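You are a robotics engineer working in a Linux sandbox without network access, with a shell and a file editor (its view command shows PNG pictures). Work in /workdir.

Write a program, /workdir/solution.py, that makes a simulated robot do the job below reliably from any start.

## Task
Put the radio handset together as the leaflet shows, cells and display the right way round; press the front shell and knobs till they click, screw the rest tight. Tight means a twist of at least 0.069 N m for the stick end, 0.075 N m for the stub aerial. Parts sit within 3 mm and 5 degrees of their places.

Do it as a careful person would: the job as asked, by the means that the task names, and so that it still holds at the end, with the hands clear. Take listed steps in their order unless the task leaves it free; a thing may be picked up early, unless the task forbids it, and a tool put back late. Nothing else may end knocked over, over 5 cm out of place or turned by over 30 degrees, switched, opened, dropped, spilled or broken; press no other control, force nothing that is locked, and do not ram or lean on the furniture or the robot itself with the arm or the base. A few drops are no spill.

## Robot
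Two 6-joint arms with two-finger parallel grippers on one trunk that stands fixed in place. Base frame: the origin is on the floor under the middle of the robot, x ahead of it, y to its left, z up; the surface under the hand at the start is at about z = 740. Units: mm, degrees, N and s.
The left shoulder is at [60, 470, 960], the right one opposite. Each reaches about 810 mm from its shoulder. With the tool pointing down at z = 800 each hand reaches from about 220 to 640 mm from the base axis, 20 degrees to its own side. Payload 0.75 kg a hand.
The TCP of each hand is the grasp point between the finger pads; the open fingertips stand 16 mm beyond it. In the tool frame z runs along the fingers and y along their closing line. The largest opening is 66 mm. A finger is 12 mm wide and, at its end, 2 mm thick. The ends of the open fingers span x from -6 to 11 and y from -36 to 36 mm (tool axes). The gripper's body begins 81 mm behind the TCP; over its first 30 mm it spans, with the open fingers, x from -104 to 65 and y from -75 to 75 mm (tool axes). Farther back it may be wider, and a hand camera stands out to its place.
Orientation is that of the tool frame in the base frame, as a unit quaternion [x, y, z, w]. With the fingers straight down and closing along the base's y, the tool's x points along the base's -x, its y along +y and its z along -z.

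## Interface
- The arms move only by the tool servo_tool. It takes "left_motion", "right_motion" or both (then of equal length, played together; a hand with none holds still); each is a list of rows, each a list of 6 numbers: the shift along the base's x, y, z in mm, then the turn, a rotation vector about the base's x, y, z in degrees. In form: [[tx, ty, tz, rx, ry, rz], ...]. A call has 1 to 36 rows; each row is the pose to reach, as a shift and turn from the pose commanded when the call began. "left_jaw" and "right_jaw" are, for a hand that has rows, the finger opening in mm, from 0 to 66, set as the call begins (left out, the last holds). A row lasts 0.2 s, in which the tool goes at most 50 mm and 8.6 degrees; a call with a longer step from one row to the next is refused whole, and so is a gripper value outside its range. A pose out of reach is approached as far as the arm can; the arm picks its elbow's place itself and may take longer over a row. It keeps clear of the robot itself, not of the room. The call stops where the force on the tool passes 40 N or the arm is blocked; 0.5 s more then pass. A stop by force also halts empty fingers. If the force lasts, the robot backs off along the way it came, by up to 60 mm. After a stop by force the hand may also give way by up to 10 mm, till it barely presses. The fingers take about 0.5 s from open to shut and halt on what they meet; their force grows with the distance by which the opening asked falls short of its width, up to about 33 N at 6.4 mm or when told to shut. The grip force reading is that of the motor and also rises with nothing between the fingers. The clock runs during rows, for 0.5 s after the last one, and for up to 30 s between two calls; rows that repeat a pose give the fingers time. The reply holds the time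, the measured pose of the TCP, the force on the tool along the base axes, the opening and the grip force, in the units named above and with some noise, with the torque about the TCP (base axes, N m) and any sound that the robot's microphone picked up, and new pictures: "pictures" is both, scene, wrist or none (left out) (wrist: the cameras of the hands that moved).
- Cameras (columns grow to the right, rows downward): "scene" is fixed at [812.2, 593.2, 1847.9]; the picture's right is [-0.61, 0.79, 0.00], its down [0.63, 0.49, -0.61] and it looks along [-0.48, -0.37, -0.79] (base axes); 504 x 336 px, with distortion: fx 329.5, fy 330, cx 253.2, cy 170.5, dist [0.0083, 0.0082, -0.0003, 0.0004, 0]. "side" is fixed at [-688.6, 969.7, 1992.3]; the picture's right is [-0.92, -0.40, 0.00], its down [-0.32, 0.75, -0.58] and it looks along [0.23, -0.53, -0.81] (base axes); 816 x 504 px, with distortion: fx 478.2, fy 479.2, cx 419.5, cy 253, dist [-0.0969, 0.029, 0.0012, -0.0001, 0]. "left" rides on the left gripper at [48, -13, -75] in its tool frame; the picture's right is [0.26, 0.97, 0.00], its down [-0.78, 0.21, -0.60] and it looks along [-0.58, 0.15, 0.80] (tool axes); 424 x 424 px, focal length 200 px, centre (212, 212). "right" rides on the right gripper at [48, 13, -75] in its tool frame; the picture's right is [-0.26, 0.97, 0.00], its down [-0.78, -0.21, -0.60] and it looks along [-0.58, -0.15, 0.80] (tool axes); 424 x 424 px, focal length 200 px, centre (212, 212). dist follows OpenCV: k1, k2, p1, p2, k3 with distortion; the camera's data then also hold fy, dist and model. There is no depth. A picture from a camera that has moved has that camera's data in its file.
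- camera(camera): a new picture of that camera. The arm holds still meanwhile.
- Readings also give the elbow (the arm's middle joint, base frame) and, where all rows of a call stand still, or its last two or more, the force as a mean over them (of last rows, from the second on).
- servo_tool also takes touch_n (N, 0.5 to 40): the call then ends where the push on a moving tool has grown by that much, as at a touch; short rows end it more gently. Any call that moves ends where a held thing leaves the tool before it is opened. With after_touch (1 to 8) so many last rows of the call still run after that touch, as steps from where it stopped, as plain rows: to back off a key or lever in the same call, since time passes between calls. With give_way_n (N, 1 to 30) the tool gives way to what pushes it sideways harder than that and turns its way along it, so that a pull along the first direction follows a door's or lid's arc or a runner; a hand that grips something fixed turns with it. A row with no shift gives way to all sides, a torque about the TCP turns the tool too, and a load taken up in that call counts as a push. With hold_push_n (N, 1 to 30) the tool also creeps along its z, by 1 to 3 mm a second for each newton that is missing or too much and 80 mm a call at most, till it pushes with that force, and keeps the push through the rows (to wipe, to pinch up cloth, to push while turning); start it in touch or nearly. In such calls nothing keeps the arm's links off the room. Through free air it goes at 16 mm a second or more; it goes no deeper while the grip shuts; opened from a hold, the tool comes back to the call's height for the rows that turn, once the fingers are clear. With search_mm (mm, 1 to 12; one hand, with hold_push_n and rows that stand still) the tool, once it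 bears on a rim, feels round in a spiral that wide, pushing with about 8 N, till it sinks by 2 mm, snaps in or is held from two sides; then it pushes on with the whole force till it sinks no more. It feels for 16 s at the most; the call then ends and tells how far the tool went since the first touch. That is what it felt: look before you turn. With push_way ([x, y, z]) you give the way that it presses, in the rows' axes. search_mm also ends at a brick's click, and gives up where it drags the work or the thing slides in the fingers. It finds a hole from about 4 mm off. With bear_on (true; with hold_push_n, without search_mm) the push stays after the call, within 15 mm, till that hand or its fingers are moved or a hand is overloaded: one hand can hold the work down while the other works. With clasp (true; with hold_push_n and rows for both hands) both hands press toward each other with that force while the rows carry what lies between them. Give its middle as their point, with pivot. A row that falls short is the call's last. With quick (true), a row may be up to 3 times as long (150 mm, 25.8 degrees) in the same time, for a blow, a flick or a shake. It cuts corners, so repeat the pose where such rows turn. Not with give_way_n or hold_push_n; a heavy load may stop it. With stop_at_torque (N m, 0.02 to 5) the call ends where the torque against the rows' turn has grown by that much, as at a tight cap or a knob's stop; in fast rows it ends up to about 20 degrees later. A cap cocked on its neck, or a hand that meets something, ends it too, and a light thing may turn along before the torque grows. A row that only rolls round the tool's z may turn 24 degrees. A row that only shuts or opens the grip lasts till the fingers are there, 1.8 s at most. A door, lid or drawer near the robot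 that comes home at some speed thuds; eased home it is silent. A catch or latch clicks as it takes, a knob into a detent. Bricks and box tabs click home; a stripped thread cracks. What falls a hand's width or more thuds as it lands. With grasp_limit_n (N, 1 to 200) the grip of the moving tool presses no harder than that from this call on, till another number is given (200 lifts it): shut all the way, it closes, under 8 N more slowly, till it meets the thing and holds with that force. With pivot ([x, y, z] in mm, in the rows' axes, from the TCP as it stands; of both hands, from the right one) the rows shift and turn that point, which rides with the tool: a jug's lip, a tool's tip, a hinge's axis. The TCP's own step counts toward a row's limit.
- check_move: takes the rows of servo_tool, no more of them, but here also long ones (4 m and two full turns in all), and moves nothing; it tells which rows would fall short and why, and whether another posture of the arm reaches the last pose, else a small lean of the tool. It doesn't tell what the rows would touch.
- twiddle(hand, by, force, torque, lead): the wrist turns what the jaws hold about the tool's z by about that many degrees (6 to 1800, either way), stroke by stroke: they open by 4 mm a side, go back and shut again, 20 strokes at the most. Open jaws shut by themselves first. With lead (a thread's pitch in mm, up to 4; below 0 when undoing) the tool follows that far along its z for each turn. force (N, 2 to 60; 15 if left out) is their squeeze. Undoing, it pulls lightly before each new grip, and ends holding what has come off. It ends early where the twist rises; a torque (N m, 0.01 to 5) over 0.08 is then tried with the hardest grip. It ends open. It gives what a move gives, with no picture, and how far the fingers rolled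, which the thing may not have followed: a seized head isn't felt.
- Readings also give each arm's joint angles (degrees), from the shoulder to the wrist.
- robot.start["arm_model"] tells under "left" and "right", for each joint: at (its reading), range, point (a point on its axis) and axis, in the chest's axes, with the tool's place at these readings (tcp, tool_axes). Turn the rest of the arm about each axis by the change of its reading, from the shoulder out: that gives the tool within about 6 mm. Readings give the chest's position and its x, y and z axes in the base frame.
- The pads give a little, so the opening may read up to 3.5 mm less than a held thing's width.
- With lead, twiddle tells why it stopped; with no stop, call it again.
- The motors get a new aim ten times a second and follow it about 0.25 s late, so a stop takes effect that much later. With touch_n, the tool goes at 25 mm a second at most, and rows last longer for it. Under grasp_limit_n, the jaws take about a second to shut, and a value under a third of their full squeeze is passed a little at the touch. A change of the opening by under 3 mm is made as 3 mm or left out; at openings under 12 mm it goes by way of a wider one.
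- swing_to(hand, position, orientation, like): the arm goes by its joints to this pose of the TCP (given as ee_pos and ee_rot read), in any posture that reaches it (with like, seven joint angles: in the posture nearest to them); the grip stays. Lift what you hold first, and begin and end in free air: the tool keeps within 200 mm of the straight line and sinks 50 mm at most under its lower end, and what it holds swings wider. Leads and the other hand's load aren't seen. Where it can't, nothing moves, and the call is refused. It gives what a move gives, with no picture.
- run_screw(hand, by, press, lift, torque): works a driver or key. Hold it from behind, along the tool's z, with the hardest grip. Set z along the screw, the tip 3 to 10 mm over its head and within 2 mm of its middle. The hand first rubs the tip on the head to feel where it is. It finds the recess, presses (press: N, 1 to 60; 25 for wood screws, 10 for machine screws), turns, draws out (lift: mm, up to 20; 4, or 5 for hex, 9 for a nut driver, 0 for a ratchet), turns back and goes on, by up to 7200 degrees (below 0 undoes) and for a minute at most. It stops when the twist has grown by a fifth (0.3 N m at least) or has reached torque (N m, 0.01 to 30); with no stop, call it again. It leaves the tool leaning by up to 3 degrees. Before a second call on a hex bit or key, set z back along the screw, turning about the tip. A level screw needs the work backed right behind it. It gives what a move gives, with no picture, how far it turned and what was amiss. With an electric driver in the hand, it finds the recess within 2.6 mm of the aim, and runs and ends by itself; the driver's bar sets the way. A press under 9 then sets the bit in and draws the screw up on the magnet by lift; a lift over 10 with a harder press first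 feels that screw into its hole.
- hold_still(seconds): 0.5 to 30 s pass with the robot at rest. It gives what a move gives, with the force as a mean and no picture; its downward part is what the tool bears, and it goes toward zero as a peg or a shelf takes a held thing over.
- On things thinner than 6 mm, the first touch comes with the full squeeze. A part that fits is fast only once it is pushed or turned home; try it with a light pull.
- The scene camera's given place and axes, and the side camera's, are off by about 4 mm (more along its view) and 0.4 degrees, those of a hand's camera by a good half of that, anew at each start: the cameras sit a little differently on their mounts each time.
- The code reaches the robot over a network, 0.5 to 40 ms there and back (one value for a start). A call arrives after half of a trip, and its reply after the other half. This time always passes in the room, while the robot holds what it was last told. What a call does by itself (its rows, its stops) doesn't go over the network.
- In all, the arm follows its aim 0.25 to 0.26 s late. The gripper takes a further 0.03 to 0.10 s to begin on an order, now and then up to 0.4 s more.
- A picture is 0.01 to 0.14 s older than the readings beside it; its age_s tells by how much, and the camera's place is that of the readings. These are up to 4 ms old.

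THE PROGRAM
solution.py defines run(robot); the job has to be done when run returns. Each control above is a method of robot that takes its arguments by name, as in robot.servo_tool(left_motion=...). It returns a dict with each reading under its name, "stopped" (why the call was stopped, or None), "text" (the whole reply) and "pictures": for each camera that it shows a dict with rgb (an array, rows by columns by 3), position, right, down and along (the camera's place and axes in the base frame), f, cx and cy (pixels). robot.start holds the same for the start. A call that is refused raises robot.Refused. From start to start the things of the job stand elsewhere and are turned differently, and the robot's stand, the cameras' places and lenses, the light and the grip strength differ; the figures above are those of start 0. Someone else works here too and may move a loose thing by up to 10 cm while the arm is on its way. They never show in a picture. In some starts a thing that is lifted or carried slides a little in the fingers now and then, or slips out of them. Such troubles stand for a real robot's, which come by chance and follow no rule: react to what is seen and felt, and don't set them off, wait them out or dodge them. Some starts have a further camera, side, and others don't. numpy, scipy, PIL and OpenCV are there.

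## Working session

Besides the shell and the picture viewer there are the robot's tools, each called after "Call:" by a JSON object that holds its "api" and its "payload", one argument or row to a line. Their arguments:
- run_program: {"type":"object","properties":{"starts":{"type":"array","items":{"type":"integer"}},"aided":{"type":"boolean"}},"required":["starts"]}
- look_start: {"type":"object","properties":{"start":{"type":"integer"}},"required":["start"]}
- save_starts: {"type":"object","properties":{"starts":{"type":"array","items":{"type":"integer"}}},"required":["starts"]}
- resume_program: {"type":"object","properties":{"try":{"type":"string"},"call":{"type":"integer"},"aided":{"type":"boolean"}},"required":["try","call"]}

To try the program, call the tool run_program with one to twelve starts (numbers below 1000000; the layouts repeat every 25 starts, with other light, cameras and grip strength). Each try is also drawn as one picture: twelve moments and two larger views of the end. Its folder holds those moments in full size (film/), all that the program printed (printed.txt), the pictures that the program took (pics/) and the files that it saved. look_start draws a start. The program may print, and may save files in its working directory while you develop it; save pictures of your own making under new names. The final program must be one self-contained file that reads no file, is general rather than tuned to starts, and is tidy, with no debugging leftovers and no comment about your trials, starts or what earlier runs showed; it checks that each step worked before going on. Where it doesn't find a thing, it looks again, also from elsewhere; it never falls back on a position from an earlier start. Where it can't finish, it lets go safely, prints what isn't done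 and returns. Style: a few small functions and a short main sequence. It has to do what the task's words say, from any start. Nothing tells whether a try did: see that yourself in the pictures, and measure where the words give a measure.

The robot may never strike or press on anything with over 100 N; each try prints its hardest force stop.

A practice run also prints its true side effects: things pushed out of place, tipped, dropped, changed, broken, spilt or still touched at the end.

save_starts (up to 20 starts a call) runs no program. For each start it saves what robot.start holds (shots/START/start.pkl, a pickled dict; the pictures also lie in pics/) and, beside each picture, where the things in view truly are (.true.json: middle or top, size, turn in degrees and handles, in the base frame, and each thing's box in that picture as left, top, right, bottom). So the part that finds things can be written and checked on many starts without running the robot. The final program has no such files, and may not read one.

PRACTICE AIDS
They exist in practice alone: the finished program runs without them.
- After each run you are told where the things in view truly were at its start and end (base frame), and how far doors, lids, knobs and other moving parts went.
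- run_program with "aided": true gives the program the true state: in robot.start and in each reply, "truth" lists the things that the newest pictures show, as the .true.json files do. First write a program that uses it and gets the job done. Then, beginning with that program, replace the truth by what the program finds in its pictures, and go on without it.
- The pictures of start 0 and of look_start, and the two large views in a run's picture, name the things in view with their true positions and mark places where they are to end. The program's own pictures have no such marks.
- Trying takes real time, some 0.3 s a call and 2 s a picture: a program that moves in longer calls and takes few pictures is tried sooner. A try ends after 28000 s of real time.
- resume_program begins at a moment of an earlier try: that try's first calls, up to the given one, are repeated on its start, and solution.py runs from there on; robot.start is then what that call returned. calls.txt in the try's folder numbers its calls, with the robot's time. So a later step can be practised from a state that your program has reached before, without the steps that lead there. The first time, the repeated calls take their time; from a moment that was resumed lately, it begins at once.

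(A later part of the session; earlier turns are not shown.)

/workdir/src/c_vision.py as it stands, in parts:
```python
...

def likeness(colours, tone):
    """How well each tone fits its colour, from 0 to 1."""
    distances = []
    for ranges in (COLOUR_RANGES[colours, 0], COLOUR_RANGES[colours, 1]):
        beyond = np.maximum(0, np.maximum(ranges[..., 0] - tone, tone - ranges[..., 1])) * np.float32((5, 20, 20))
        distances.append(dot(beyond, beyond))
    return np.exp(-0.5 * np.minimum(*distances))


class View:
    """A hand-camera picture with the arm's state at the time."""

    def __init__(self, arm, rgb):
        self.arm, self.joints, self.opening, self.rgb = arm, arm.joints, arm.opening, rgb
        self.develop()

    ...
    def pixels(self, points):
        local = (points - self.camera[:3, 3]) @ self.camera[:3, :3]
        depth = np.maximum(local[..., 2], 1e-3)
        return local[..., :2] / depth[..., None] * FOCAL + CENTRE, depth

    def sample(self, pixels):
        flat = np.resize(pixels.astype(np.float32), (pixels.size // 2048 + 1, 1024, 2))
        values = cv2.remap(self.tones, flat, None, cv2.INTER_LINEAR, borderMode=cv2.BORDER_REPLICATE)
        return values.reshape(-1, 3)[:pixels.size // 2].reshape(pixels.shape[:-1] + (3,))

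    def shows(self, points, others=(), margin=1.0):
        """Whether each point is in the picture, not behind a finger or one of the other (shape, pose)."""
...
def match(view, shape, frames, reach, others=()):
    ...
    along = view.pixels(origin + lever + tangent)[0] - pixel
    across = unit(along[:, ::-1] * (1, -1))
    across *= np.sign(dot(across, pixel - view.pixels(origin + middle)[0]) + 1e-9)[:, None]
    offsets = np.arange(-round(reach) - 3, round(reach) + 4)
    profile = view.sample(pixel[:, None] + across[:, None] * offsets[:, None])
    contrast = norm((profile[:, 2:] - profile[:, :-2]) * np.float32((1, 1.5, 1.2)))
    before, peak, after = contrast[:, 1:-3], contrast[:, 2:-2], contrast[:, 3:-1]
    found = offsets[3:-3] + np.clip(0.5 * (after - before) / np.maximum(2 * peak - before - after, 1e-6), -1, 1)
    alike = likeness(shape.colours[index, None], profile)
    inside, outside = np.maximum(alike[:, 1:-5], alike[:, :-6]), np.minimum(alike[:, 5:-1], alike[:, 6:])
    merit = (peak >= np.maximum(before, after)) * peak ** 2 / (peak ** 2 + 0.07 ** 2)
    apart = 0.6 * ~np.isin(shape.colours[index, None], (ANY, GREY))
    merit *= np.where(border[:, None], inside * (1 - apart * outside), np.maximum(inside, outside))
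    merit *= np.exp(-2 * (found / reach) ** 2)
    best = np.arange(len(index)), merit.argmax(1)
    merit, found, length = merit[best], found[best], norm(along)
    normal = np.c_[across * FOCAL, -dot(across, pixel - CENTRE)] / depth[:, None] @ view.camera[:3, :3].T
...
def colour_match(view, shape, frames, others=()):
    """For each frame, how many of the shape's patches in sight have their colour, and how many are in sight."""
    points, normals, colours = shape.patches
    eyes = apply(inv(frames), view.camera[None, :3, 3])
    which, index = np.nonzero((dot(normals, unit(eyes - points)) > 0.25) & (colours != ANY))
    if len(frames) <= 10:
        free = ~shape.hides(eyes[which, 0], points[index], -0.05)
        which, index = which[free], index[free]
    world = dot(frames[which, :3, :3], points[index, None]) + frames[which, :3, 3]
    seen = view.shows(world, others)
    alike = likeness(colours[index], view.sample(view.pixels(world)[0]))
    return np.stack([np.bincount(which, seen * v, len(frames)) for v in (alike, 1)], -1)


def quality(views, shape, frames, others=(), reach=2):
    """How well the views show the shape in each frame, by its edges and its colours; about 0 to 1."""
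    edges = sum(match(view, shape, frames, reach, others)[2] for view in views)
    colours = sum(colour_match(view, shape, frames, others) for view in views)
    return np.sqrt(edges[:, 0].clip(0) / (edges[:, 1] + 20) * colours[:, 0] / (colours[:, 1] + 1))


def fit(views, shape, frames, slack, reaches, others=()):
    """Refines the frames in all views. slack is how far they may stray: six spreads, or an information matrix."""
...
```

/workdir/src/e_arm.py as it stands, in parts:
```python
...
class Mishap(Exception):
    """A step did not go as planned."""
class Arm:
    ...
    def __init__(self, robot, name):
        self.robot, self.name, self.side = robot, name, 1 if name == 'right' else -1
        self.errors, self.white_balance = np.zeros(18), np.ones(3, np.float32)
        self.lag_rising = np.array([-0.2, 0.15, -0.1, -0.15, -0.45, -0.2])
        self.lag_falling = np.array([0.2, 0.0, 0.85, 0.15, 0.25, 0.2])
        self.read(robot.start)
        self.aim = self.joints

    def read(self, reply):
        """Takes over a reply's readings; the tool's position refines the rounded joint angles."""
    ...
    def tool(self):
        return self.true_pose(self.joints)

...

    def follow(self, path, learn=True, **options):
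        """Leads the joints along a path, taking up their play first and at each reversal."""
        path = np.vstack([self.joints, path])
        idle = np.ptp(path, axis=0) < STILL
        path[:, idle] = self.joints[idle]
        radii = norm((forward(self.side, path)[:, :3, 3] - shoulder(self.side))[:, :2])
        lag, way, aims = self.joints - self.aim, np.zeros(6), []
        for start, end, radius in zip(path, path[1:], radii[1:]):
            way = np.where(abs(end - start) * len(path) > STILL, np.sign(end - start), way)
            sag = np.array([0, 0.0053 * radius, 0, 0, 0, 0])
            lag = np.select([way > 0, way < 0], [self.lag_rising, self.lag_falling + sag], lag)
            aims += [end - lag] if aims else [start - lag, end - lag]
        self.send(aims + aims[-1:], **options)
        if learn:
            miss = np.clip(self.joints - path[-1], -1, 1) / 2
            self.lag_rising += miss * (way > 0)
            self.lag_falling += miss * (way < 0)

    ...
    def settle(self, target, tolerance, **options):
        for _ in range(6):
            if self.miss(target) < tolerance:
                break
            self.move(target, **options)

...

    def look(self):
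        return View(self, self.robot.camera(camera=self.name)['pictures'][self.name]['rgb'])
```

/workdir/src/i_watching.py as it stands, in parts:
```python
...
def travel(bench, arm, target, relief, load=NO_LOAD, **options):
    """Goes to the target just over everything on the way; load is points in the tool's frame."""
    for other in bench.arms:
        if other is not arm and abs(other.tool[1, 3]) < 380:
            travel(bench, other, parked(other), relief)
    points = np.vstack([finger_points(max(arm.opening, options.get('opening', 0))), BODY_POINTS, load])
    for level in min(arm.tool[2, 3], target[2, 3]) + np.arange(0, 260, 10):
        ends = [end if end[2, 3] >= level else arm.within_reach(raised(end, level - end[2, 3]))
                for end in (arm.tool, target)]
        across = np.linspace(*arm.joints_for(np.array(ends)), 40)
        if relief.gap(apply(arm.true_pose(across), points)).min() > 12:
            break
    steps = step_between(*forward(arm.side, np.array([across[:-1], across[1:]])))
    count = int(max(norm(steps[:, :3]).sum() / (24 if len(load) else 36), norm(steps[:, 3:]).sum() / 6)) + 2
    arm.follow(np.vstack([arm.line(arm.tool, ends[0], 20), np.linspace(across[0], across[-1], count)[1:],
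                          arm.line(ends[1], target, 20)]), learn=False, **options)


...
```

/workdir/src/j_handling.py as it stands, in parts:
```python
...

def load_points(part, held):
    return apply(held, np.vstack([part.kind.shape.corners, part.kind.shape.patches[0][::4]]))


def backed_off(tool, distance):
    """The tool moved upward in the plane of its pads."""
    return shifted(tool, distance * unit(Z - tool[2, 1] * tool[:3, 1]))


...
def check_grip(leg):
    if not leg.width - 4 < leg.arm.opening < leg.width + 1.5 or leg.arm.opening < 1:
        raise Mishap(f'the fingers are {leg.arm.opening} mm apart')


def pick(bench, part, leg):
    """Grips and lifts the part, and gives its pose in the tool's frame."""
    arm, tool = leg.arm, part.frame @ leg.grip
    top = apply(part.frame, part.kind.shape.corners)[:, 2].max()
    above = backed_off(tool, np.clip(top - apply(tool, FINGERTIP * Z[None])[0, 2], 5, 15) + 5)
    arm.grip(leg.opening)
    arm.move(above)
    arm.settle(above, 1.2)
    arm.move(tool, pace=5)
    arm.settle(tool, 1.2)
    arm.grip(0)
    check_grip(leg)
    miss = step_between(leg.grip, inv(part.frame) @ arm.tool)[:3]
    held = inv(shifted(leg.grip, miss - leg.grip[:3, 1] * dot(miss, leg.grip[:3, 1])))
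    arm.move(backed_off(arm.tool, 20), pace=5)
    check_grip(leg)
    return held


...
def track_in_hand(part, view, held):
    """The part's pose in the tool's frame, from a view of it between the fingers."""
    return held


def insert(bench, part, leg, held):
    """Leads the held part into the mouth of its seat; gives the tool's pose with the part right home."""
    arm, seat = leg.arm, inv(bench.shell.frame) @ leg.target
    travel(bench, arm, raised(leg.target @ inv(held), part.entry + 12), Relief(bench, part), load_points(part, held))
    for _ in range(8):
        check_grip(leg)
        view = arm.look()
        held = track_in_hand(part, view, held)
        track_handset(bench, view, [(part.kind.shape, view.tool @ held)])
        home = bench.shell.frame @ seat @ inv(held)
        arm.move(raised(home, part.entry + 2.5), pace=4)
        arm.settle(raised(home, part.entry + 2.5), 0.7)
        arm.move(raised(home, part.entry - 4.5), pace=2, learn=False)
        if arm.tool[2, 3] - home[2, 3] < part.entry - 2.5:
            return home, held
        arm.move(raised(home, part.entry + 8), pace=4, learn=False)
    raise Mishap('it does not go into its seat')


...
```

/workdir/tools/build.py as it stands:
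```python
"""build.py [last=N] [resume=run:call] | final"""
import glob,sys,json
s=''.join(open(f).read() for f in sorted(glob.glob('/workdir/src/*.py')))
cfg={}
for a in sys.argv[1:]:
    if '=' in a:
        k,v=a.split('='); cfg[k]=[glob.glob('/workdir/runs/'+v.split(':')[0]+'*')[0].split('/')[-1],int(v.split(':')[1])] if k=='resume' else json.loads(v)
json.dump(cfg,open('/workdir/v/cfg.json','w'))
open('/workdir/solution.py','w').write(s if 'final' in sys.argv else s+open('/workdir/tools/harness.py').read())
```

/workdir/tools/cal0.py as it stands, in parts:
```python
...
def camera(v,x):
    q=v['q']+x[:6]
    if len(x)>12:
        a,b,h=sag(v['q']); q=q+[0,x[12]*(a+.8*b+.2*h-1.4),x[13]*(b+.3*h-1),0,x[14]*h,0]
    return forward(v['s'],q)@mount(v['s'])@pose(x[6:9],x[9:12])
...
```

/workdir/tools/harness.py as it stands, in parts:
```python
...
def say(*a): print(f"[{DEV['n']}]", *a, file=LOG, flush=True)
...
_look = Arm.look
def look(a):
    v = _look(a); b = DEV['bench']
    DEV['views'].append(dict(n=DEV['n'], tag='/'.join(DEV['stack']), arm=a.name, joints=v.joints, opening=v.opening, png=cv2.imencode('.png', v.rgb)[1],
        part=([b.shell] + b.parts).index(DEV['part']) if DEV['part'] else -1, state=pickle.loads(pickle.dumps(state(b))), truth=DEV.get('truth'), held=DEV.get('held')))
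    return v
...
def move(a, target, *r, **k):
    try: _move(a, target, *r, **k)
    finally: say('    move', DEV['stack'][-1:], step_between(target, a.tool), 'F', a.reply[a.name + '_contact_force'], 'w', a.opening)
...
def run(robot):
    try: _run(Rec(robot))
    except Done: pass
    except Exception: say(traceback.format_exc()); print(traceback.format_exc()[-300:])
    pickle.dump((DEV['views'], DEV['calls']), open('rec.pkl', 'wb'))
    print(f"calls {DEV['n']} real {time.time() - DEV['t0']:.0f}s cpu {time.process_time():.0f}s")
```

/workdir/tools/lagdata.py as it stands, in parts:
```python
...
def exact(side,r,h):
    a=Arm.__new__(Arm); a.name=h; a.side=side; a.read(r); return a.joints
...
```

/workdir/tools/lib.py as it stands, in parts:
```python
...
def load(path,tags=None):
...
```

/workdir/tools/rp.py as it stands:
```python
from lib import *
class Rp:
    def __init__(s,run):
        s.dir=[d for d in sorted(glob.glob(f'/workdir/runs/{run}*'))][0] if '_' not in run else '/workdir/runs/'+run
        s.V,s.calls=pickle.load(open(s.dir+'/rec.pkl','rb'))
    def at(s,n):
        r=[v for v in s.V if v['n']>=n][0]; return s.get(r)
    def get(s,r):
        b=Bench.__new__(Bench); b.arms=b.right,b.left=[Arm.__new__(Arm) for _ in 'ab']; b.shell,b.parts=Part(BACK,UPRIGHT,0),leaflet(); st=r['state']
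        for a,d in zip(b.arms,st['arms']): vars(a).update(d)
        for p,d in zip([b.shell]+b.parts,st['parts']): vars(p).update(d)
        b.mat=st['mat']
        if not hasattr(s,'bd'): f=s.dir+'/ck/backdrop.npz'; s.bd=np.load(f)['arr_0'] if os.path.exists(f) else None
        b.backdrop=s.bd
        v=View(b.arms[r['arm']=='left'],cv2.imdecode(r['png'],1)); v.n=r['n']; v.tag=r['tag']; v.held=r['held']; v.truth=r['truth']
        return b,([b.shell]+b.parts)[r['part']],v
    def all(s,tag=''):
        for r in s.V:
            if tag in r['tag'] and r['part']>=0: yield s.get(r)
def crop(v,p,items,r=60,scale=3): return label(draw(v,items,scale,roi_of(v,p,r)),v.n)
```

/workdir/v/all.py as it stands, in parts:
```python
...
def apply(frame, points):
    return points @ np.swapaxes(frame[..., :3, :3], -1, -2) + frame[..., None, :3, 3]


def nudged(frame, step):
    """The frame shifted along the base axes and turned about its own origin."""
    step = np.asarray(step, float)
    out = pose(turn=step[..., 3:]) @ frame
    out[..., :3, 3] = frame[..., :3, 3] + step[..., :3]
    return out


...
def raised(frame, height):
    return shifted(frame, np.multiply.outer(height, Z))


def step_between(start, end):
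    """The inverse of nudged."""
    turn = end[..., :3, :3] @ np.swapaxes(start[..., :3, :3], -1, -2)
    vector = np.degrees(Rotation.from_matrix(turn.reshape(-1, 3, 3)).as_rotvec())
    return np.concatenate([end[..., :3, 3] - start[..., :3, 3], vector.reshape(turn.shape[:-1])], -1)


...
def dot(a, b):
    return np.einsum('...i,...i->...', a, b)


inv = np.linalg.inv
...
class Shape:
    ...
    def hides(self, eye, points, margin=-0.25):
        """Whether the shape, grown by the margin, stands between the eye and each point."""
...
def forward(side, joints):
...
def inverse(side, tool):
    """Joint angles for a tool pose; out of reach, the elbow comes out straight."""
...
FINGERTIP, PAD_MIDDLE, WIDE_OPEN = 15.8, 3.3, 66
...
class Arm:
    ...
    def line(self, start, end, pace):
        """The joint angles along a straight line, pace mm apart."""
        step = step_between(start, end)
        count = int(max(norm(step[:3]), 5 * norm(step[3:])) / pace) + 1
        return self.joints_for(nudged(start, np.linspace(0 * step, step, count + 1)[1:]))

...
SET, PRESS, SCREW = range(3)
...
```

View /workdir/v/a.png

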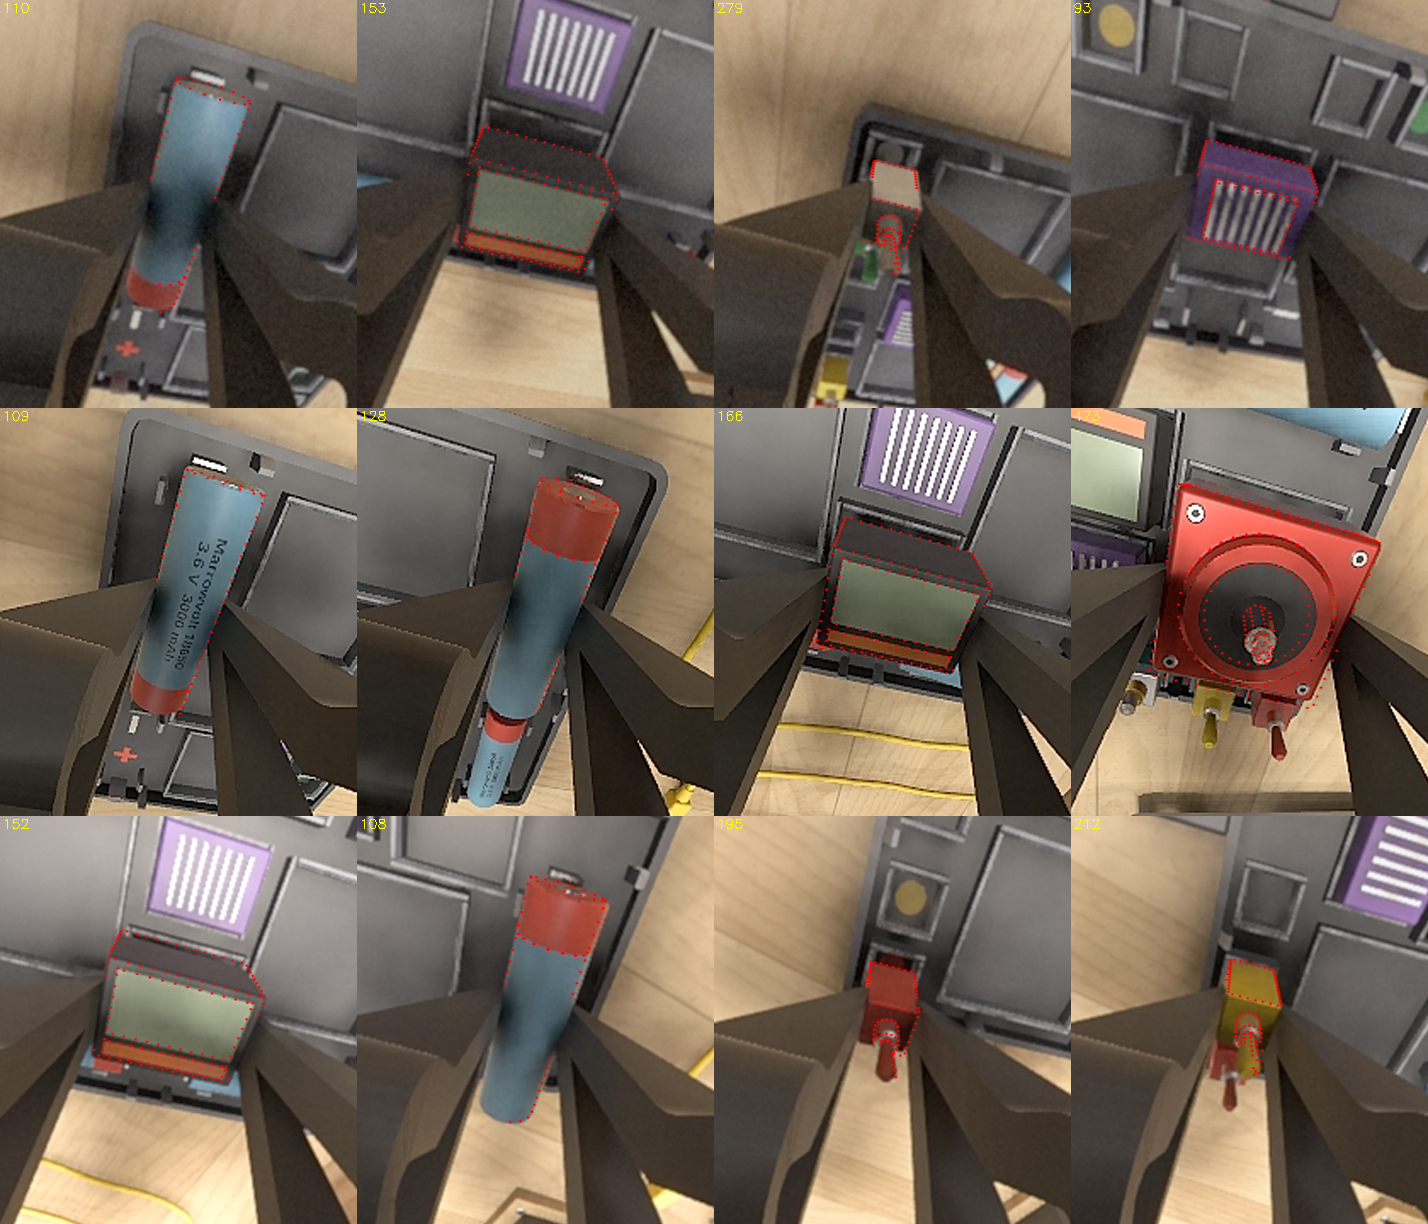

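```bash
cd /workdir && python - <<'E'
def sub(p,a,b,c=1):
    p='/workdir/src/'+p; s=open(p).read(); assert a in s,a; open(p,'w').write(s.replace(a,b) if c==0 else s.replace(a,b,c))
sub('c_vision.py','''def likeness(colours, tone):
    """How well each tone fits its colour, from 0 to 1."""''','''def likeness(colours, tone, shade=0):
    """How well each tone fits its colour, from 0 to 1, where shade may have taken so much of its brightness."""''')
sub('c_vision.py','''        beyond = np.maximum(0, np.maximum(ranges[..., 0] - tone, tone - ranges[..., 1])) * np.float32((5, 20, 20))
''','''        low, high = ranges[..., 0] - np.float32((shade, shade / 20, shade / 20)), ranges[..., 1]
        beyond = np.maximum(0, np.maximum(low - tone, tone - high)) * np.float32((5, 20, 20))
''')
sub('c_vision.py','''    def __init__(self, arm, rgb):
        self.arm, self.joints, self.opening, self.rgb = arm, arm.joints, arm.opening, rgb
''','''    def __init__(self, arm, rgb, shade=0):
        self.arm, self.joints, self.opening, self.rgb, self.shade = arm, arm.joints, arm.opening, rgb, shade
''')
sub('c_vision.py','likeness(shape.colours[index, None], profile)','likeness(shape.colours[index, None], profile, view.shade)')
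sub('c_vision.py','view.sample(view.pixels(world)[0]))','view.sample(view.pixels(world)[0]), view.shade)')
sub('e_arm.py','''    def look(self):
        return View(self, self.robot.camera(camera=self.name)['pictures'][self.name]['rgb'])''','''    def look(self, shade=0):
        return View(self, self.robot.camera(camera=self.name)['pictures'][self.name]['rgb'], shade)''')
sub('e_arm.py','''np.array([-0.2, 0.15, -0.1, -0.15, -0.45, -0.2])''','np.array([-0.18, 0.25, -0.1, -0.1, -0.3, -0.25])')
sub('e_arm.py','''np.array([0.2, 0.0, 0.85, 0.15, 0.25, 0.2])''','np.array([0.15, 2.55, 0.7, 0.17, 0.22, 0.15])')
sub('e_arm.py','''            sag = np.array([0, 0.0053 * radius, 0, 0, 0, 0])
            lag = np.select([way > 0, way < 0], [self.lag_rising, self.lag_falling + sag], lag)''','''            sag = np.array([0, radius / 450 - 1, 0, 0, 0, 0])
            lag = np.select([way > 0, way < 0], [self.lag_rising + 0.6 * sag, self.lag_falling + 1.9 * sag], lag)''')
sub('e_arm.py','''np.clip(self.joints - path[-1], -1, 1) / 2''','np.clip(self.joints - path[-1], -1, 1) * learn')
sub('e_arm.py','def follow(self, path, learn=True,','def follow(self, path, learn=0.2,')
sub('e_arm.py','''        if learn:
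            miss = np.clip(self.joints - path[-1], -1, 1) * learn
            self.lag_rising += miss * (way > 0)
            self.lag_falling += miss * (way < 0)''','''        miss = np.clip(self.joints - path[-1], -1, 1) * learn
        self.lag_rising += miss * (way > 0)
        self.lag_falling += miss * (way < 0)''')
sub('j_handling.py','learn=False','learn=0',0)
sub('i_watching.py','learn=False','learn=0',0)
sub('j_handling.py','''    """The part's pose in the tool's frame, from a view of it between the fingers."""
    return held''','''    """The part's pose in the tool's frame, from a view of it between the fingers."""
    lever = np.cross(view.tool[:3, :3].T, (view.tool @ held)[:3, 3] - pinch_point(view.tool)).T
    moves = np.block([[view.tool[:3, :3], lever], [np.zeros((3, 3)), view.tool[:3, :3]]]) * IN_HAND
    moves[:3, 3:] *= np.pi / 180
    prior = inv(moves @ moves.T)
    frames = fit([view], part.kind.shape, (view.tool @ held)[None], prior, (8, 6, 4, 3, 2, 2))[0]
    return inv(view.tool) @ frames[0]''')
sub('j_handling.py','''def load_points(''','''IN_HAND = np.array([1.5, 0.5, 0.8, 0.5, 3, 0.5])


def pinch_point(tool):
    return apply(tool, np.array([[PAD_MIDDLE, 0, FINGERTIP - 4]]))[0]


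def load_points(''')
sub('j_handling.py','''        view = arm.look()
        held =''','''        view = arm.look(shade=0.8)
        held =''')
sub('j_handling.py','''    arm.move(backed_off(arm.tool, 20), pace=5)
    check_grip(leg)
''','''    lift(arm, 20)
    check_grip(leg)
''')
sub('j_handling.py','''def pick(bench''','''def lift(arm, height):
    """Rises in short steps until the arm has taken up the load, so that it cannot wedge it sideways."""
    start = arm.tool
    for _ in range(10):
        risen = arm.tool[2, 3] - start[2, 3]
        if risen > 5:
            return arm.move(backed_off(start, height), pace=5)
        arm.move(backed_off(start, risen + 7), pace=3, learn=0.2 if risen else 0)
    raise Mishap('it does not come up')


def pick(bench''')
sub('j_handling.py','''    arm.settle(above, 1.2)''','''    arm.settle(above, 1.8)''')
sub('j_handling.py','''    arm.settle(tool, 1.2)''','''    arm.settle(tool, 1.5)''')
E
sed -i 's/^def look(a):/def look(a, **k):/; s/v = _look(a); b/v = _look(a, **k); b/' tools/harness.py
cd tools; cat > t2.py <<'E'
from rp import *
for run in ('021_start0','021_start23','021_start5'):
    R=Rp(run); last=None
    for b,p,v in R.all('insert'):
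        if last is not None and np.allclose(last,v.held): continue
        last=v.held; s=f'{v.n} {p.kind.name[:8]:8}'
        if not any(k in s for k in ('cell','disp','white')): continue
        for sh in (0,.5,.8,1.2):
            v.shade=sh; h=track_in_hand(p,v,v.held); s+=f' | {step_between(v.held,h)[[0,2,4]].round(1)} q {quality([v],p.kind.shape,(v.tool@h)[None])[0]:.2f}'
        print(s)
R=Rp('021_start5'); b,p,v=R.at(108); f=v.tool@v.held; sh=p.kind.shape
eye=apply(inv(f),v.camera[None,:3,3]); facing=dot(sh.normals,(eye-sh.points)[:,None])>0; bo=facing[:,0]!=facing[:,1]; P=apply(v.held,sh.points[bo]); print(np.c_[P,sh.hides(eye,sh.points[bo]),v.shows(apply(f,sh.points[bo]))][P[:,1]<-7.5][::4])
E
python t2.py
```

```text
110 cell     | [ 0.7 -0.2 -0.7] q 0.46 | [ 0.7 -0.3 -0.6] q 0.66 | [ 0.7 -0.3 -0.6] q 0.73 | [ 0.7 -0.3 -0.6] q 0.73
128 cell     | [ 0.5 -2.7  3. ] q 0.46 | [ 0.5 -2.8  3. ] q 0.60 | [ 0.5 -2.8  2.9] q 0.64 | [ 0.5 -2.8  2.9] q 0.67
153 display  | [-0.3 -0.6  0.1] q 0.32 | [ 0.  -1.3  0.3] q 0.68 | [-0.  -1.2  0.3] q 0.68 | [-0.1 -1.1  0.2] q 0.65
279 white to | [-0.   0.   0.7] q 0.19 | [-0.  -0.   0.6] q 0.31 | [-0.1 -0.   0.5] q 0.35 | [-0.1  0.1  0.8] q 0.35
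109 cell     | [ 0.2  2.  -4.4] q 0.44 | [ 0.2  1.9 -3.9] q 0.61 | [ 0.2  1.9 -3.9] q 0.63 | [ 0.2  1.9 -3.9] q 0.64
128 cell     | [-0.6 -0.2  0.3] q 0.38 | [-0.6  0.6  1. ] q 0.80 | [-0.7  0.7  1. ] q 0.81 | [-0.7  0.7  1. ] q 0.83
166 display  | [0.6 0.3 0.8] q 0.44 | [0.7 0.8 1.2] q 0.77 | [0.6 0.1 0.5] q 0.80 | [0.6 0.1 0.5] q 0.80
343 white to | [-0.6 -0.1  0.1] q 0.55 | [-0.6 -0.   0.3] q 0.65 | [-0.6  0.   0.3] q 0.59 | [-0.6  0.   0.3] q 0.57
108 cell     | [ 0.  -1.  -2.8] q 0.44 | [ 0.2 -1.  -2.5] q 0.63 | [ 0.2 -0.9 -2.2] q 0.66 | [ 0.3 -0.9 -2.2] q 0.66
130 cell     | [-0.3 -0.9 -2.5] q 0.45 | [-0.3 -1.  -2.6] q 0.76 | [-0.3 -1.  -2.6] q 0.76 | [-0.3 -1.  -2.6] q 0.76
152 display  | [ 1.7 -2.1  3.7] q 0.68 | [ 1.7 -2.2  3.6] q 0.78 | [ 1.6 -2.1  3.6] q 0.77 | [ 1.6 -2.1  3.6] q 0.77
[[-29.74  -8.74  10.35   0.     0.  ]
 [ 12.95  -9.09  12.09   0.     1.  ]
 [  1.17  -9.09  12.09   0.     0.  ]
 [-10.6   -9.09  12.09   0.     0.  ]
 [-22.38  -9.09  12.09   0.     0.  ]
 [ 23.26  -8.74  10.35   0.     1.  ]
 [ 24.76  -9.09  12.09   0.     1.  ]]
```

```bash
cd /workdir && python - <<'E'
p='/workdir/src/j_handling.py'; s=open(p).read()
s=s.replace('''    arm.move(raised(arm.tool, home[2, 3] - arm.tool[2, 3] - 2), pace=3, learn=0)
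    part.frame''','''    if part.fixing == SET:
        arm.move(raised(arm.tool, home[2, 3] - arm.tool[2, 3] - 2), pace=3, learn=0)
    else:
        explore(bench, part, arm, home)
    part.frame''')
s=s.replace('''        if arm.tool[2, 3] - home[2, 3] < part.entry - 2.5:''','''        if arm.tool[2, 3] - home[2, 3] < part.entry - 2.5 or part.fixing != SET:''')
open(p,'w').write(s)
E
cat >> tools/hooks.py <<'E'
def explore(bench, part, arm, home):
    start=arm.tool; z=start[2,3]-home[2,3]
    def extra(): 
        return [l for l in arm.reply['text'].split('\n') if not l.startswith(('left','right','chest','time'))]
    for d in np.arange(z-3,-16 if part.fixing==PRESS else -2,-3):
        try: arm.follow(arm.line(raised(start,d+3-z),raised(start,d-z),2),learn=0)
        except Mishap as e: say('stop',extra()); break
        say('  press cmd %.1f got'%d, step_between(home,arm.tool), arm.reply['left_contact_force'], extra())
    arm.look()
    if part.fixing==SCREW:
        for k in range(2):
            j=arm.joints; arm.read(arm.robot.twiddle(hand='left',by=1080,force=15,torque=0.1,lead=0.7)); say('twiddle', step_between(home,arm.tool), arm.joints-j, arm.opening, extra()); arm.aim=arm.aim+arm.joints-j
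            arm.look()
E
python tools/build.py resume=021_start0:437 last=15
```

```text
(no output)
```

Call:
{"api": "resume_program", "payload": {
  "try": "021_start0",
  "call": 437,
  "aided": true
}}

```text
start 0: the program ran to its end; ended at 807 s after 16 calls; force stops 0; side effects: hs front is still touched; picture: runs/022_start0/film.png
truly, at the start (base frame, mm): handset cell middle [412.0, 392.0, 763.0], turned -80.0 degrees; handset cell middle [348.0, 268.0, 759.0], turned -20.0 degrees; radio module middle [419.0, -297.0, 749.0], turned 97.0 degrees; display unit middle [376.0, -15.0, 767.0], turned -57.0 degrees; toggle switch middle [335.0, 56.0, 764.0], turned 92.0 degrees; toggle switch middle [337.0, 131.0, 747.0], turned -147.0 degrees; toggle switch middle [347.0, -144.0, 764.0], turned 133.0 degrees; toggle switch middle [522.0, -153.0, 778.0], turned 70.0 degrees; potentiometer middle [386.0, 170.0, 774.0], turned 128.0 degrees; stick gimbal middle [654.0, -93.0, 779.0], turned 172.0 degrees; potentiometer middle [543.0, -83.0, 774.0], turned -120.0 degrees; stick gimbal middle [676.0, 103.0, 775.0], turned 45.0 degrees; trim knob middle [425.0, -95.0, 761.0], turned -6.0 degrees; stick end middle [369.0, -176.0, 761.0], turned -165.0 degrees; trim knob middle [411.0, -255.0, 747.0], turned -178.0 degrees; stick end middle [340.0, 179.0, 747.0], turned 165.0 degrees
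truly, at the end (base frame, mm): handset cell middle [515.0, 607.0, 753.0], turned 91.0 degrees; handset cell middle [517.0, 513.0, 753.0], turned 91.0 degrees; radio module middle [449.0, 559.0, 753.0], turned -89.0 degrees; display unit middle [485.0, 560.0, 757.0], turned 91.0 degrees; toggle switch middle [418.0, 485.0, 768.0], turned 91.0 degrees; toggle switch middle [417.0, 508.0, 768.0], turned 1.0 degrees; toggle switch middle [416.0, 609.0, 768.0], turned 1.0 degrees; toggle switch middle [416.0, 633.0, 768.0], turned 180.0 degrees; potentiometer middle [417.0, 581.0, 764.0], turned 1.0 degrees; stick gimbal middle [464.0, 507.0, 769.0], turned 91.0 degrees; potentiometer middle [417.0, 537.0, 764.0], turned -90.0 degrees; stick gimbal middle [462.0, 611.0, 769.0], turned -179.0 degrees; trim knob middle [411.0, -255.0, 747.0], turned -178.0 degrees; stick end middle [340.0, 179.0, 747.0], turned 165.0 degrees; handset front shell middle [565.0, 342.0, 775.0], turned -164.0 degrees; stub aerial middle [545.0, -210.0, 794.0], turned -90.0 degrees
MISHAP 453 front shell pick it does not come up
 in install
    held = pick(bench, part, leg)
  File "solution.py", line 1425, in g
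    r = f(*a, **k)
  File "solution.py", line 1291, in pick
    lift(arm, 20)
    ~~~~^^^^^^^^^
  File "solution.py", line 1274, in lift
    raise Mishap('it does not come up')
<run_path>.Mishap: it does not come up

calls 453 real 580s cpu 2s
```

```bash
cd /workdir; cut -c1-200 runs/022*/log.txt
```

```text
[437] == part 13 front shell real 557s cpu 1s
[437]  plan left cost 0.0 final True w 12.0 open 22.0 tilt 0/0 from [565.9 340.6 753.8] tilt 0 to [468.7 558.7 752.3] tilt 0
[439]   track [565.2 341.  754.1] tilt 0 moved [-0.7  0.3  0.2 -0.3  0.2 -0. ] q 1.01 
[441]     move ['pick'] [-0.6  0.1 -0.8 -0.   0.4 -0.2] F [0.0, 0.0, 1.5] w 22.0
[442]     move ['pick'] [-1.1  0.4 -0.2 -0.   0.2 -0.2] F [-0.5, -0.6, 1.6] w 22.0
[444]     move ['pick'] [-1.4  0.1 -5.3  0.2  0.6 -0. ] F [-5.6, 1.5, -0.3] w 11.2
[445]     move ['pick'] [-1.9  0.8 -7.9  0.4  0.7  0.3] F [2.4, -0.5, 0.3] w 11.2
[446]     move ['pick'] [-2.7  1.6 -7.7  0.2  1.  -0.1] F [3.9, -1.3, 1.6] w 11.2
[447]     move ['pick'] [-0.8 -0.1 -6.   0.4  0.3  0. ] F [-3.9, 1.2, -0.6] w 11.2
[448]     move ['pick'] [-3.   0.2 -7.8  0.3  0.9  0. ] F [4.3, -0.6, 0.5] w 11.2
[449]     move ['pick'] [-1.4 -0.3 -6.3  0.1  0.5  0. ] F [-0.9, 0.0, -1.9] w 11.2
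[450]     move ['pick'] [-1.2  0.  -4.8  0.2  0.7  0.1] F [-3.9, 1.1, -1.6] w 11.2
[451]     move ['pick'] [-2.5  0.4 -9.2 -0.1  0.9 -0. ] F [3.7, -1.1, -0.8] w 11.2
[452]     move ['pick'] [-1.9  1.2 -7.1  0.2  0.7  0.2] F [-2.0, 0.5, -1.2] w 11.2
[453]     move ['pick'] [-1.6  0.8 -6.   0.2  0.7  0.1] F [-2.3, 0.3, -3.1] w 11.2
[453] MISHAP install/pick it does not come up
[453] Traceback (most recent call last):
  File "solution.py", line 1464, in run
    try: _run(Rec(robot))
         ~~~~^^^^^^^^^^^^
  File "solution.py", line 1383, in run
    install(bench, part)
    ~~~~~~~^^^^^^^^^^^^^
  File "solution.py", line 1425, in g
    r = f(*a, **k)
  File "solution.py", line 1367, in install
    held = pick(bench, part, leg)
  File "solution.py", line 1425, in g
    r = f(*a, **k)
  File "solution.py", line 1291, in pick
    lift(arm, 20)
    ~~~~^^^^^^^^^
  File "solution.py", line 1274, in lift
    raise Mishap('it does not come up')
<run_path>.Mishap: it does not come up
```

```bash
cd /workdir/tools && cat > t2.py <<'E'
from lagdata import *
R=Rp('022'); st=pickle.load(open('/workdir/runs/021_start0/ck/437.pkl','rb')); P=forward(-1,st['arms'][1]['aim']); print(st['arms'][1]['lag_falling'],st['arms'][1]['lag_rising'])
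for n,name,tag,k,r in R.calls:
    if 'left_motion' in k:
        P=nudged(P,k['left_motion'][-1]); q=exact(-1,r,'left'); print(n,q,q-inverse(-1,P),r['left_ee_pos'],r['left_contact_force'])
E
python t2.py
```

```text
[0.03 0.03 0.61 0.35 0.3  0.25] [-0.27  0.35 -0.12 -0.09 -0.18 -0.37]
438 [ 14.82  42.85  69.89   2.11  65.31 123.6 ] [-0.28  0.3   1.21  0.16 -0.84 -0.49] [571.8, 327.6, 824.0] [-5.7, 1.7, -0.6]
440 [ 14.85  43.09  69.4    2.08  65.8  123.6 ] [-0.25  0.54  0.72  0.14 -0.35 -0.49] [572.2, 327.4, 824.0] [-5.1, 1.7, 1.1]
441 [ 14.61  44.32  69.73   2.8   64.72 123.1 ] [-0.    0.65 -0.33  0.01  0.65 -0.03] [571.1, 327.6, 811.1] [0.0, 0.0, 1.5]
442 [ 14.6   45.57  70.63   2.8   62.44 123.1 ] [-0.32  0.43 -0.01  0.45  0.47 -0.65] [570.5, 328.1, 795.6] [-0.5, -0.6, 1.6]
443 [ 14.61  45.59  70.65   2.7   62.34 123.1 ] [-0.31  0.46  0.02  0.36  0.38 -0.65] [570.6, 328.2, 795.2] [1.7, -0.4, 5.3]
444 [ 14.65  45.59  70.31   2.68  63.31 123.1 ] [-0.27  1.02  0.48  0.33 -0.08 -0.65] [569.4, 328.3, 796.8] [-5.6, 1.5, -0.3]
445 [ 14.66  45.65  70.39   2.49  63.31 123.5 ] [ 0.06  1.24 -0.13  0.14 -0.29 -0.25] [568.9, 329.0, 795.9] [2.4, -0.5, 0.3]
446 [ 14.49  45.68  70.49   2.8   63.4  122.8 ] [-0.09  1.35 -0.06  0.02 -0.2  -0.11] [568.2, 329.7, 795.1] [3.9, -1.3, 1.6]
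447 [ 14.76  45.64  70.35   2.39  63.02 123.4 ] [-0.14  1.41  0.52  0.05  0.2  -0.13] [569.9, 328.1, 796.0] [-3.9, 1.2, -0.6]
448 [ 14.68  45.66  70.49   2.69  63.41 123.2 ] [ 0.08  1.66 -0.04 -0.06 -0.13  0.23] [567.8, 328.3, 795.3] [4.3, -0.6, 0.5]
449 [ 14.69  45.6   70.44   2.69  63.03 123.2 ] [ 0.09  1.69  0.6  -0.06  0.15  0.23] [569.3, 327.9, 796.0] [-0.9, 0.0, -1.9]
450 [ 14.64  45.59  70.01   2.71  63.72 123.2 ] [ 0.06  1.88  0.2  -0.04  0.21  0.23] [569.6, 328.0, 798.2] [-3.9, 1.1, -1.6]
451 [ 14.5   45.62  70.42   3.1   63.41 122.8 ] [-0.07  2.26 -0.02  0.34  0.12 -0.17] [568.4, 328.5, 795.9] [3.7, -1.1, -0.8]
452 [ 14.55  45.59  70.5    2.68  63.2  123.2 ] [-0.32  2.22  0.06  0.28  0.16 -0.27] [569.0, 329.4, 795.8] [-2.0, 0.5, -1.2]
453 [ 14.58  45.59  70.31   2.69  63.41 123.2 ] [-0.3   2.35  0.41  0.3   0.   -0.27] [569.2, 328.9, 796.8] [-2.3, 0.3, -3.1]
```

```bash
cd /workdir && python - <<'E'
import pickle,glob
for f in glob.glob('/workdir/runs/021*/ck/*.pkl')+glob.glob('/workdir/runs/020*/ck/*.pkl'):
    s=pickle.load(open(f,'rb'))
    for a in s['arms']: a.pop('lag_falling',0); a.pop('lag_rising',0)
    pickle.dump(s,open(f,'wb'))
E
sed -i 's/print(traceback.format_exc()\[-300:\])/print(traceback.format_exc().strip().split("\\n")[-1][:150])/' tools/harness.py
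python tools/build.py resume=021_start0:437 last=15
```

```text
(no output)
```

Call:
{"api": "resume_program", "payload": {
  "try": "021_start0",
  "call": 437,
  "aided": true
}}

```text
start 0: the program ran to its end; ended at 981 s after 121 calls; force stops 0; side effects: none; picture: runs/023_start0/film.png
truly, at the start (base frame, mm): handset cell middle [412.0, 392.0, 763.0], turned -80.0 degrees; handset cell middle [348.0, 268.0, 759.0], turned -20.0 degrees; radio module middle [419.0, -297.0, 749.0], turned 97.0 degrees; display unit middle [376.0, -15.0, 767.0], turned -57.0 degrees; toggle switch middle [335.0, 56.0, 764.0], turned 92.0 degrees; toggle switch middle [337.0, 131.0, 747.0], turned -147.0 degrees; toggle switch middle [347.0, -144.0, 764.0], turned 133.0 degrees; toggle switch middle [522.0, -153.0, 778.0], turned 70.0 degrees; potentiometer middle [386.0, 170.0, 774.0], turned 128.0 degrees; stick gimbal middle [654.0, -93.0, 779.0], turned 172.0 degrees; potentiometer middle [543.0, -83.0, 774.0], turned -120.0 degrees; stick gimbal middle [676.0, 103.0, 775.0], turned 45.0 degrees; trim knob middle [425.0, -95.0, 761.0], turned -6.0 degrees; stick end middle [369.0, -176.0, 761.0], turned -165.0 degrees; trim knob middle [411.0, -255.0, 747.0], turned -178.0 degrees; stick end middle [340.0, 179.0, 747.0], turned 165.0 degrees
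truly, at the end (base frame, mm): handset cell middle [521.0, 603.0, 753.0], turned 90.0 degrees; handset cell middle [521.0, 509.0, 753.0], turned 90.0 degrees; radio module middle [454.0, 555.0, 753.0], turned -90.0 degrees; display unit middle [490.0, 555.0, 757.0], turned 90.0 degrees; toggle switch middle [422.0, 481.0, 768.0], turned 90.0 degrees; toggle switch middle [422.0, 505.0, 768.0], turned 0.0 degrees; toggle switch middle [421.0, 605.0, 768.0], turned 0.0 degrees; toggle switch middle [421.0, 629.0, 768.0], turned -180.0 degrees; potentiometer middle [422.0, 578.0, 764.0], turned 0.0 degrees; stick gimbal middle [468.0, 503.0, 769.0], turned 90.0 degrees; potentiometer middle [422.0, 533.0, 764.0], turned -90.0 degrees; stick gimbal middle [467.0, 607.0, 769.0], turned -180.0 degrees; trim knob middle [422.0, 544.0, 783.0], turned 13.0 degrees; trim knob middle [431.0, 585.0, 783.0], turned 134.0 degrees; stick end middle [340.0, 179.0, 747.0], turned 165.0 degrees; handset front shell middle [476.0, 555.0, 771.0], turned 90.0 degrees
calls 558 real 190s cpu 4s
```

```bash
cd /workdir; grep -v "move \['\(pick\|let_go\|put\)" runs/023*/log.txt | cut -c1-220
```

```text
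[437] == part 13 front shell real 0s cpu 1s
[437]  plan left cost 0.0 final True w 12.0 open 22.0 tilt 0/0 from [565.9 340.6 753.8] tilt 0 to [468.7 558.7 752.3] tilt 0
[439]   track [565.3 340.8 754.1] tilt 0 moved [-0.6  0.2  0.3 -0.3  0.2 -0. ] q 1.00 truth err [-2.7 -0.2  0.3] tilt 0
[450]   in hand moved [ 0.2  0.1  0.   0.1 -0.2  0. ]
[450]   handset moved [ 0.3 -1.3  0.  -0.   0.  -0.8]
[451]     move ['insert'] [-0.6 -1.1 -1.  -0.1  0.3  0.4] F [-0.4, -0.3, -0.2] w 11.2
[452]     move ['insert'] [-0.7  0.3 -0.5 -0.   0.2 -0.3] F [2.7, 0.4, -3.1] w 11.2
[453]     move ['insert'] [ 3.   1.1  2.   0.3 -0.4 -0.2] F [-1.6, -0.8, -3.1] w 11.2
[454]     move ['insert'] [ 0.9  0.6  0.3  0.3 -0.2  0.1] F [4.6, 1.2, -3.0] w 11.2
[455]     move ['insert'] [-1.1  0.3 -1.3 -0.   0.4  0.2] F [0.0, 0.2, -0.2] w 11.2
[456]     move ['insert'] [-1.   0.1 -0.5 -0.1  0.3 -0. ] F [2.6, 1.9, -4.0] w 11.2
[457]     move ['insert'] [-0.6 -0.8 -0.2 -0.1  0.2 -0.2] F [2.4, 0.8, -2.3] w 11.2
[458]     move ['insert'] [ 0.3  0.3 -0.2  0.1  0.1 -0.3] F [0.9, -0.5, 1.2] w 11.2
[459]   press cmd 13.3 got [ 0.5  0.6 13.7  0.1  0.1 -0.2] [-0.3, 0.0, 0.2] []
[460]   press cmd 10.3 got [ 0.1 -0.5 10.5 -0.1 -0.  -0.1] [0.6, -0.1, 0.4] []
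[461]   press cmd 7.3 got [-1.1  0.2  6.4  0.2  0.4 -0.4] [-0.7, 0.7, 1.2] []
[462]   press cmd 4.3 got [ 0.1  0.8  3.7  0.1  0.3 -0.2] [1.6, -0.4, 1.4] []
[463]   press cmd 1.3 got [ 0.3  1.2  2.5  0.2  0.2 -0. ] [0.5, 2.3, 5.6] []
[464]   press cmd -1.7 got [ 0.5  1.3  1.4  0.3  0.1 -0. ] [-2.1, -0.5, 9.1] []
[465]   press cmd -4.7 got [ 0.6  1.2  0.5  0.3  0.1 -0.1] [-4.8, 0.9, 13.7] []
[466]   press cmd -7.7 got [ 1.3  1.3  0.4  0.3 -0.  -0.1] [-5.4, 2.0, 18.9] []
[467]   press cmd -10.7 got [ 2.1  1.4 -0.   0.4 -0.3 -0.1] [-7.0, 0.7, 22.5] []
[468]   press cmd -13.7 got [ 4.5  1.7 -0.2  0.5 -1.  -0.1] [-7.2, 1.3, 25.9] []
[470]    SOUND heard snap
[472] == part 14 knob real 50s cpu 1s
[472]  plan right cost 21.6 final False w 16.0 open 26.0 tilt 5/5 from [423.  -95.2 754.2] tilt 0 to [378.   39.6 754. ] tilt 0
[474]   track [423.  -95.1 754. ] tilt 0 moved [ 0.1  0.1 -0.2  0.1 -0.1  0.1] q 0.81 truth err [-2.  -0.1  0.2] tilt 0
[487]   track [380.  41. 754.] tilt 0 moved [ 0.7  0.4  0.   0.  -0.1 -0.4] q 0.87 truth err [-2.  -1.   0.2] tilt 0
[487] == part 14 knob real 67s cpu 2s
[487]  plan left cost 0.3 final True w 16.0 open 26.0 tilt 0/0 from [380.  41. 754.] tilt 0 to [415.  535.5 776.8] tilt 0
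[490]   track [380.   41.1 754. ] tilt 0 moved [-0.   0.1 -0.  -0.2  0.2 -0.5] q 0.84 truth err [-2.  -0.9  0.1] tilt 0
[499]   in hand moved [-0.5  0.1  0.5  0.  -1.8 -0. ]
[499]   handset moved [ 0.7 -1.   0.2 -0.  -0.2 -0.6]
[500]     move ['insert'] [ 0.9  0.3 -0.2  0.2 -0.1  0.3] F [0.2, 1.1, 1.1] w 14.4
[501]     move ['insert'] [ 1.   0.3 -0.2  0.2 -0.1  0.2] F [2.7, 0.3, -1.1] w 14.4
[502]     move ['insert'] [ 1.2  0.1  1.5  0.1 -0.3  0.2] F [3.3, -0.5, -2.9] w 14.4
[503]     move ['insert'] [-0.3 -0.2 -0.2  0.   0.1 -0.3] F [0.5, -0.6, 0.9] w 14.4
[504]     move ['insert'] [ 1.1  0.7  3.5  0.  -0.4  0.4] F [-1.6, -0.2, 11.4] w 14.4
[505]   press cmd 3.0 got [ 1.2  0.8  6.1  0.  -0.4  0.4] [-5.9, -1.3, 11.6] []
[506]   press cmd 0.0 got [ 1.3  0.9  5.9  0.  -0.4  0.4] [-4.6, -1.0, 17.8] []
[507]   press cmd -3.0 got [ 4.7  1.5  5.4  0.2 -1.3  0.4] [-4.0, 0.6, 20.6] []
[508]   press cmd -6.0 got [ 5.9  1.3  5.   0.1 -1.8  0.5] [-4.8, 0.5, 20.9] []
[509]   press cmd -9.0 got [ 5.8  2.8  2.1  0.7 -1.9  0. ] [-5.4, 0.5, 22.3] []
[510]   press cmd -12.0 got [ 5.7  3.5 -1.5  0.5 -1.9  0.2] [-5.6, 2.1, 21.9] []
[511]   press cmd -15.0 got [ 5.8  4.1 -3.1  0.5 -2.   0.3] [-8.2, 1.5, 25.8] []
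[515] == part 15 knob real 118s cpu 3s
[515]  plan right cost 23.1 final False w 16.0 open 26.0 tilt 20/20 from [ 409.5 -254.1  740.3] tilt 0 to [418.   79.6 754. ] tilt 0
[517]   track [ 409.6 -254.7  740.1] tilt 0 moved [ 0.1 -0.6 -0.2  0.1 -0.   0.1] q 0.70 truth err [-1.4  0.3  0.2] tilt 0
[530]   track [418.1  80.1 753.9] tilt 0 moved [ 0.4  0.  -0.1  0.1 -0.1  0.4] q 0.82 truth err [-1.9 -0.9  0.1] tilt 0
[530] == part 15 knob real 137s cpu 3s
[530]  plan left cost 0.3 final True w 16.0 open 26.0 tilt 0/0 from [418.1  80.1 753.9] tilt 0 to [415.8 579.  776.8] tilt 0
[533]   track [418.5  80.6 754. ] tilt 0 moved [ 0.4  0.5  0.1 -0.3  0.1 -0.4] q 0.85 truth err [-1.5 -0.4  0.1] tilt 0
[541]   in hand moved [-0.   0.1  0.2 -0.  -2.3 -0. ]
[541]   handset moved [ 1.4 -1.5 -0.2 -0.1 -0.1 -0.6]
[542]     move ['insert'] [-0.6  0.3  0.6  0.1 -0.1  0. ] F [-4.0, -0.7, 1.0] w 14.8
[543]     move ['insert'] [ 1.  -0.9  0.5 -0.1 -0.1  0.1] F [-3.3, -1.3, 0.6] w 14.8
[544]     move ['insert'] [-0.8  0.  -1.1 -0.1 -0.   0.2] F [1.4, 0.4, 1.6] w 14.8
[545]     move ['insert'] [ 1.1  0.7  1.5  0.3 -0.2 -0.1] F [0.5, 0.6, -2.8] w 14.8
[546]     move ['insert'] [ 0.   0.6 -0.1 -0.2 -0.2  0.4] F [0.2, -0.8, 1.3] w 14.8
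[547]     move ['insert'] [ 1.1  0.8  4.5  0.  -0.5 -0.1] F [-1.5, 0.5, 12.6] w 14.8
[548]   press cmd 4.0 got [ 1.7  1.   6.8  0.2 -0.7 -0.1] [-3.5, 1.1, 16.6] []
[549]   press cmd 1.0 got [ 2.4  1.5  6.6  0.3 -1.  -0.1] [-2.8, -0.6, 20.5] []
[550]   press cmd -2.0 got [ 3.5  1.8  6.4  0.3 -1.3 -0.3] [-5.4, -1.1, 20.9] []
[551]   press cmd -5.0 got [ 4.1  1.9  5.9  0.4 -1.6 -0.1] [-6.4, -1.2, 23.8] []
[552]   press cmd -8.0 got [ 6.   2.3  5.2  0.6 -2.  -0.1] [-7.6, -2.1, 26.0] []
[553]   press cmd -11.0 got [ 6.8  1.9  3.1  0.7 -2.2 -0.1] [-6.8, -2.8, 26.5] []
[554]   press cmd -14.0 got [ 7.   1.8  1.2  0.5 -2.2 -0.2] [-4.1, -3.4, 25.9] []
[558] == part 16 stick end real 190s cpu 4s
```

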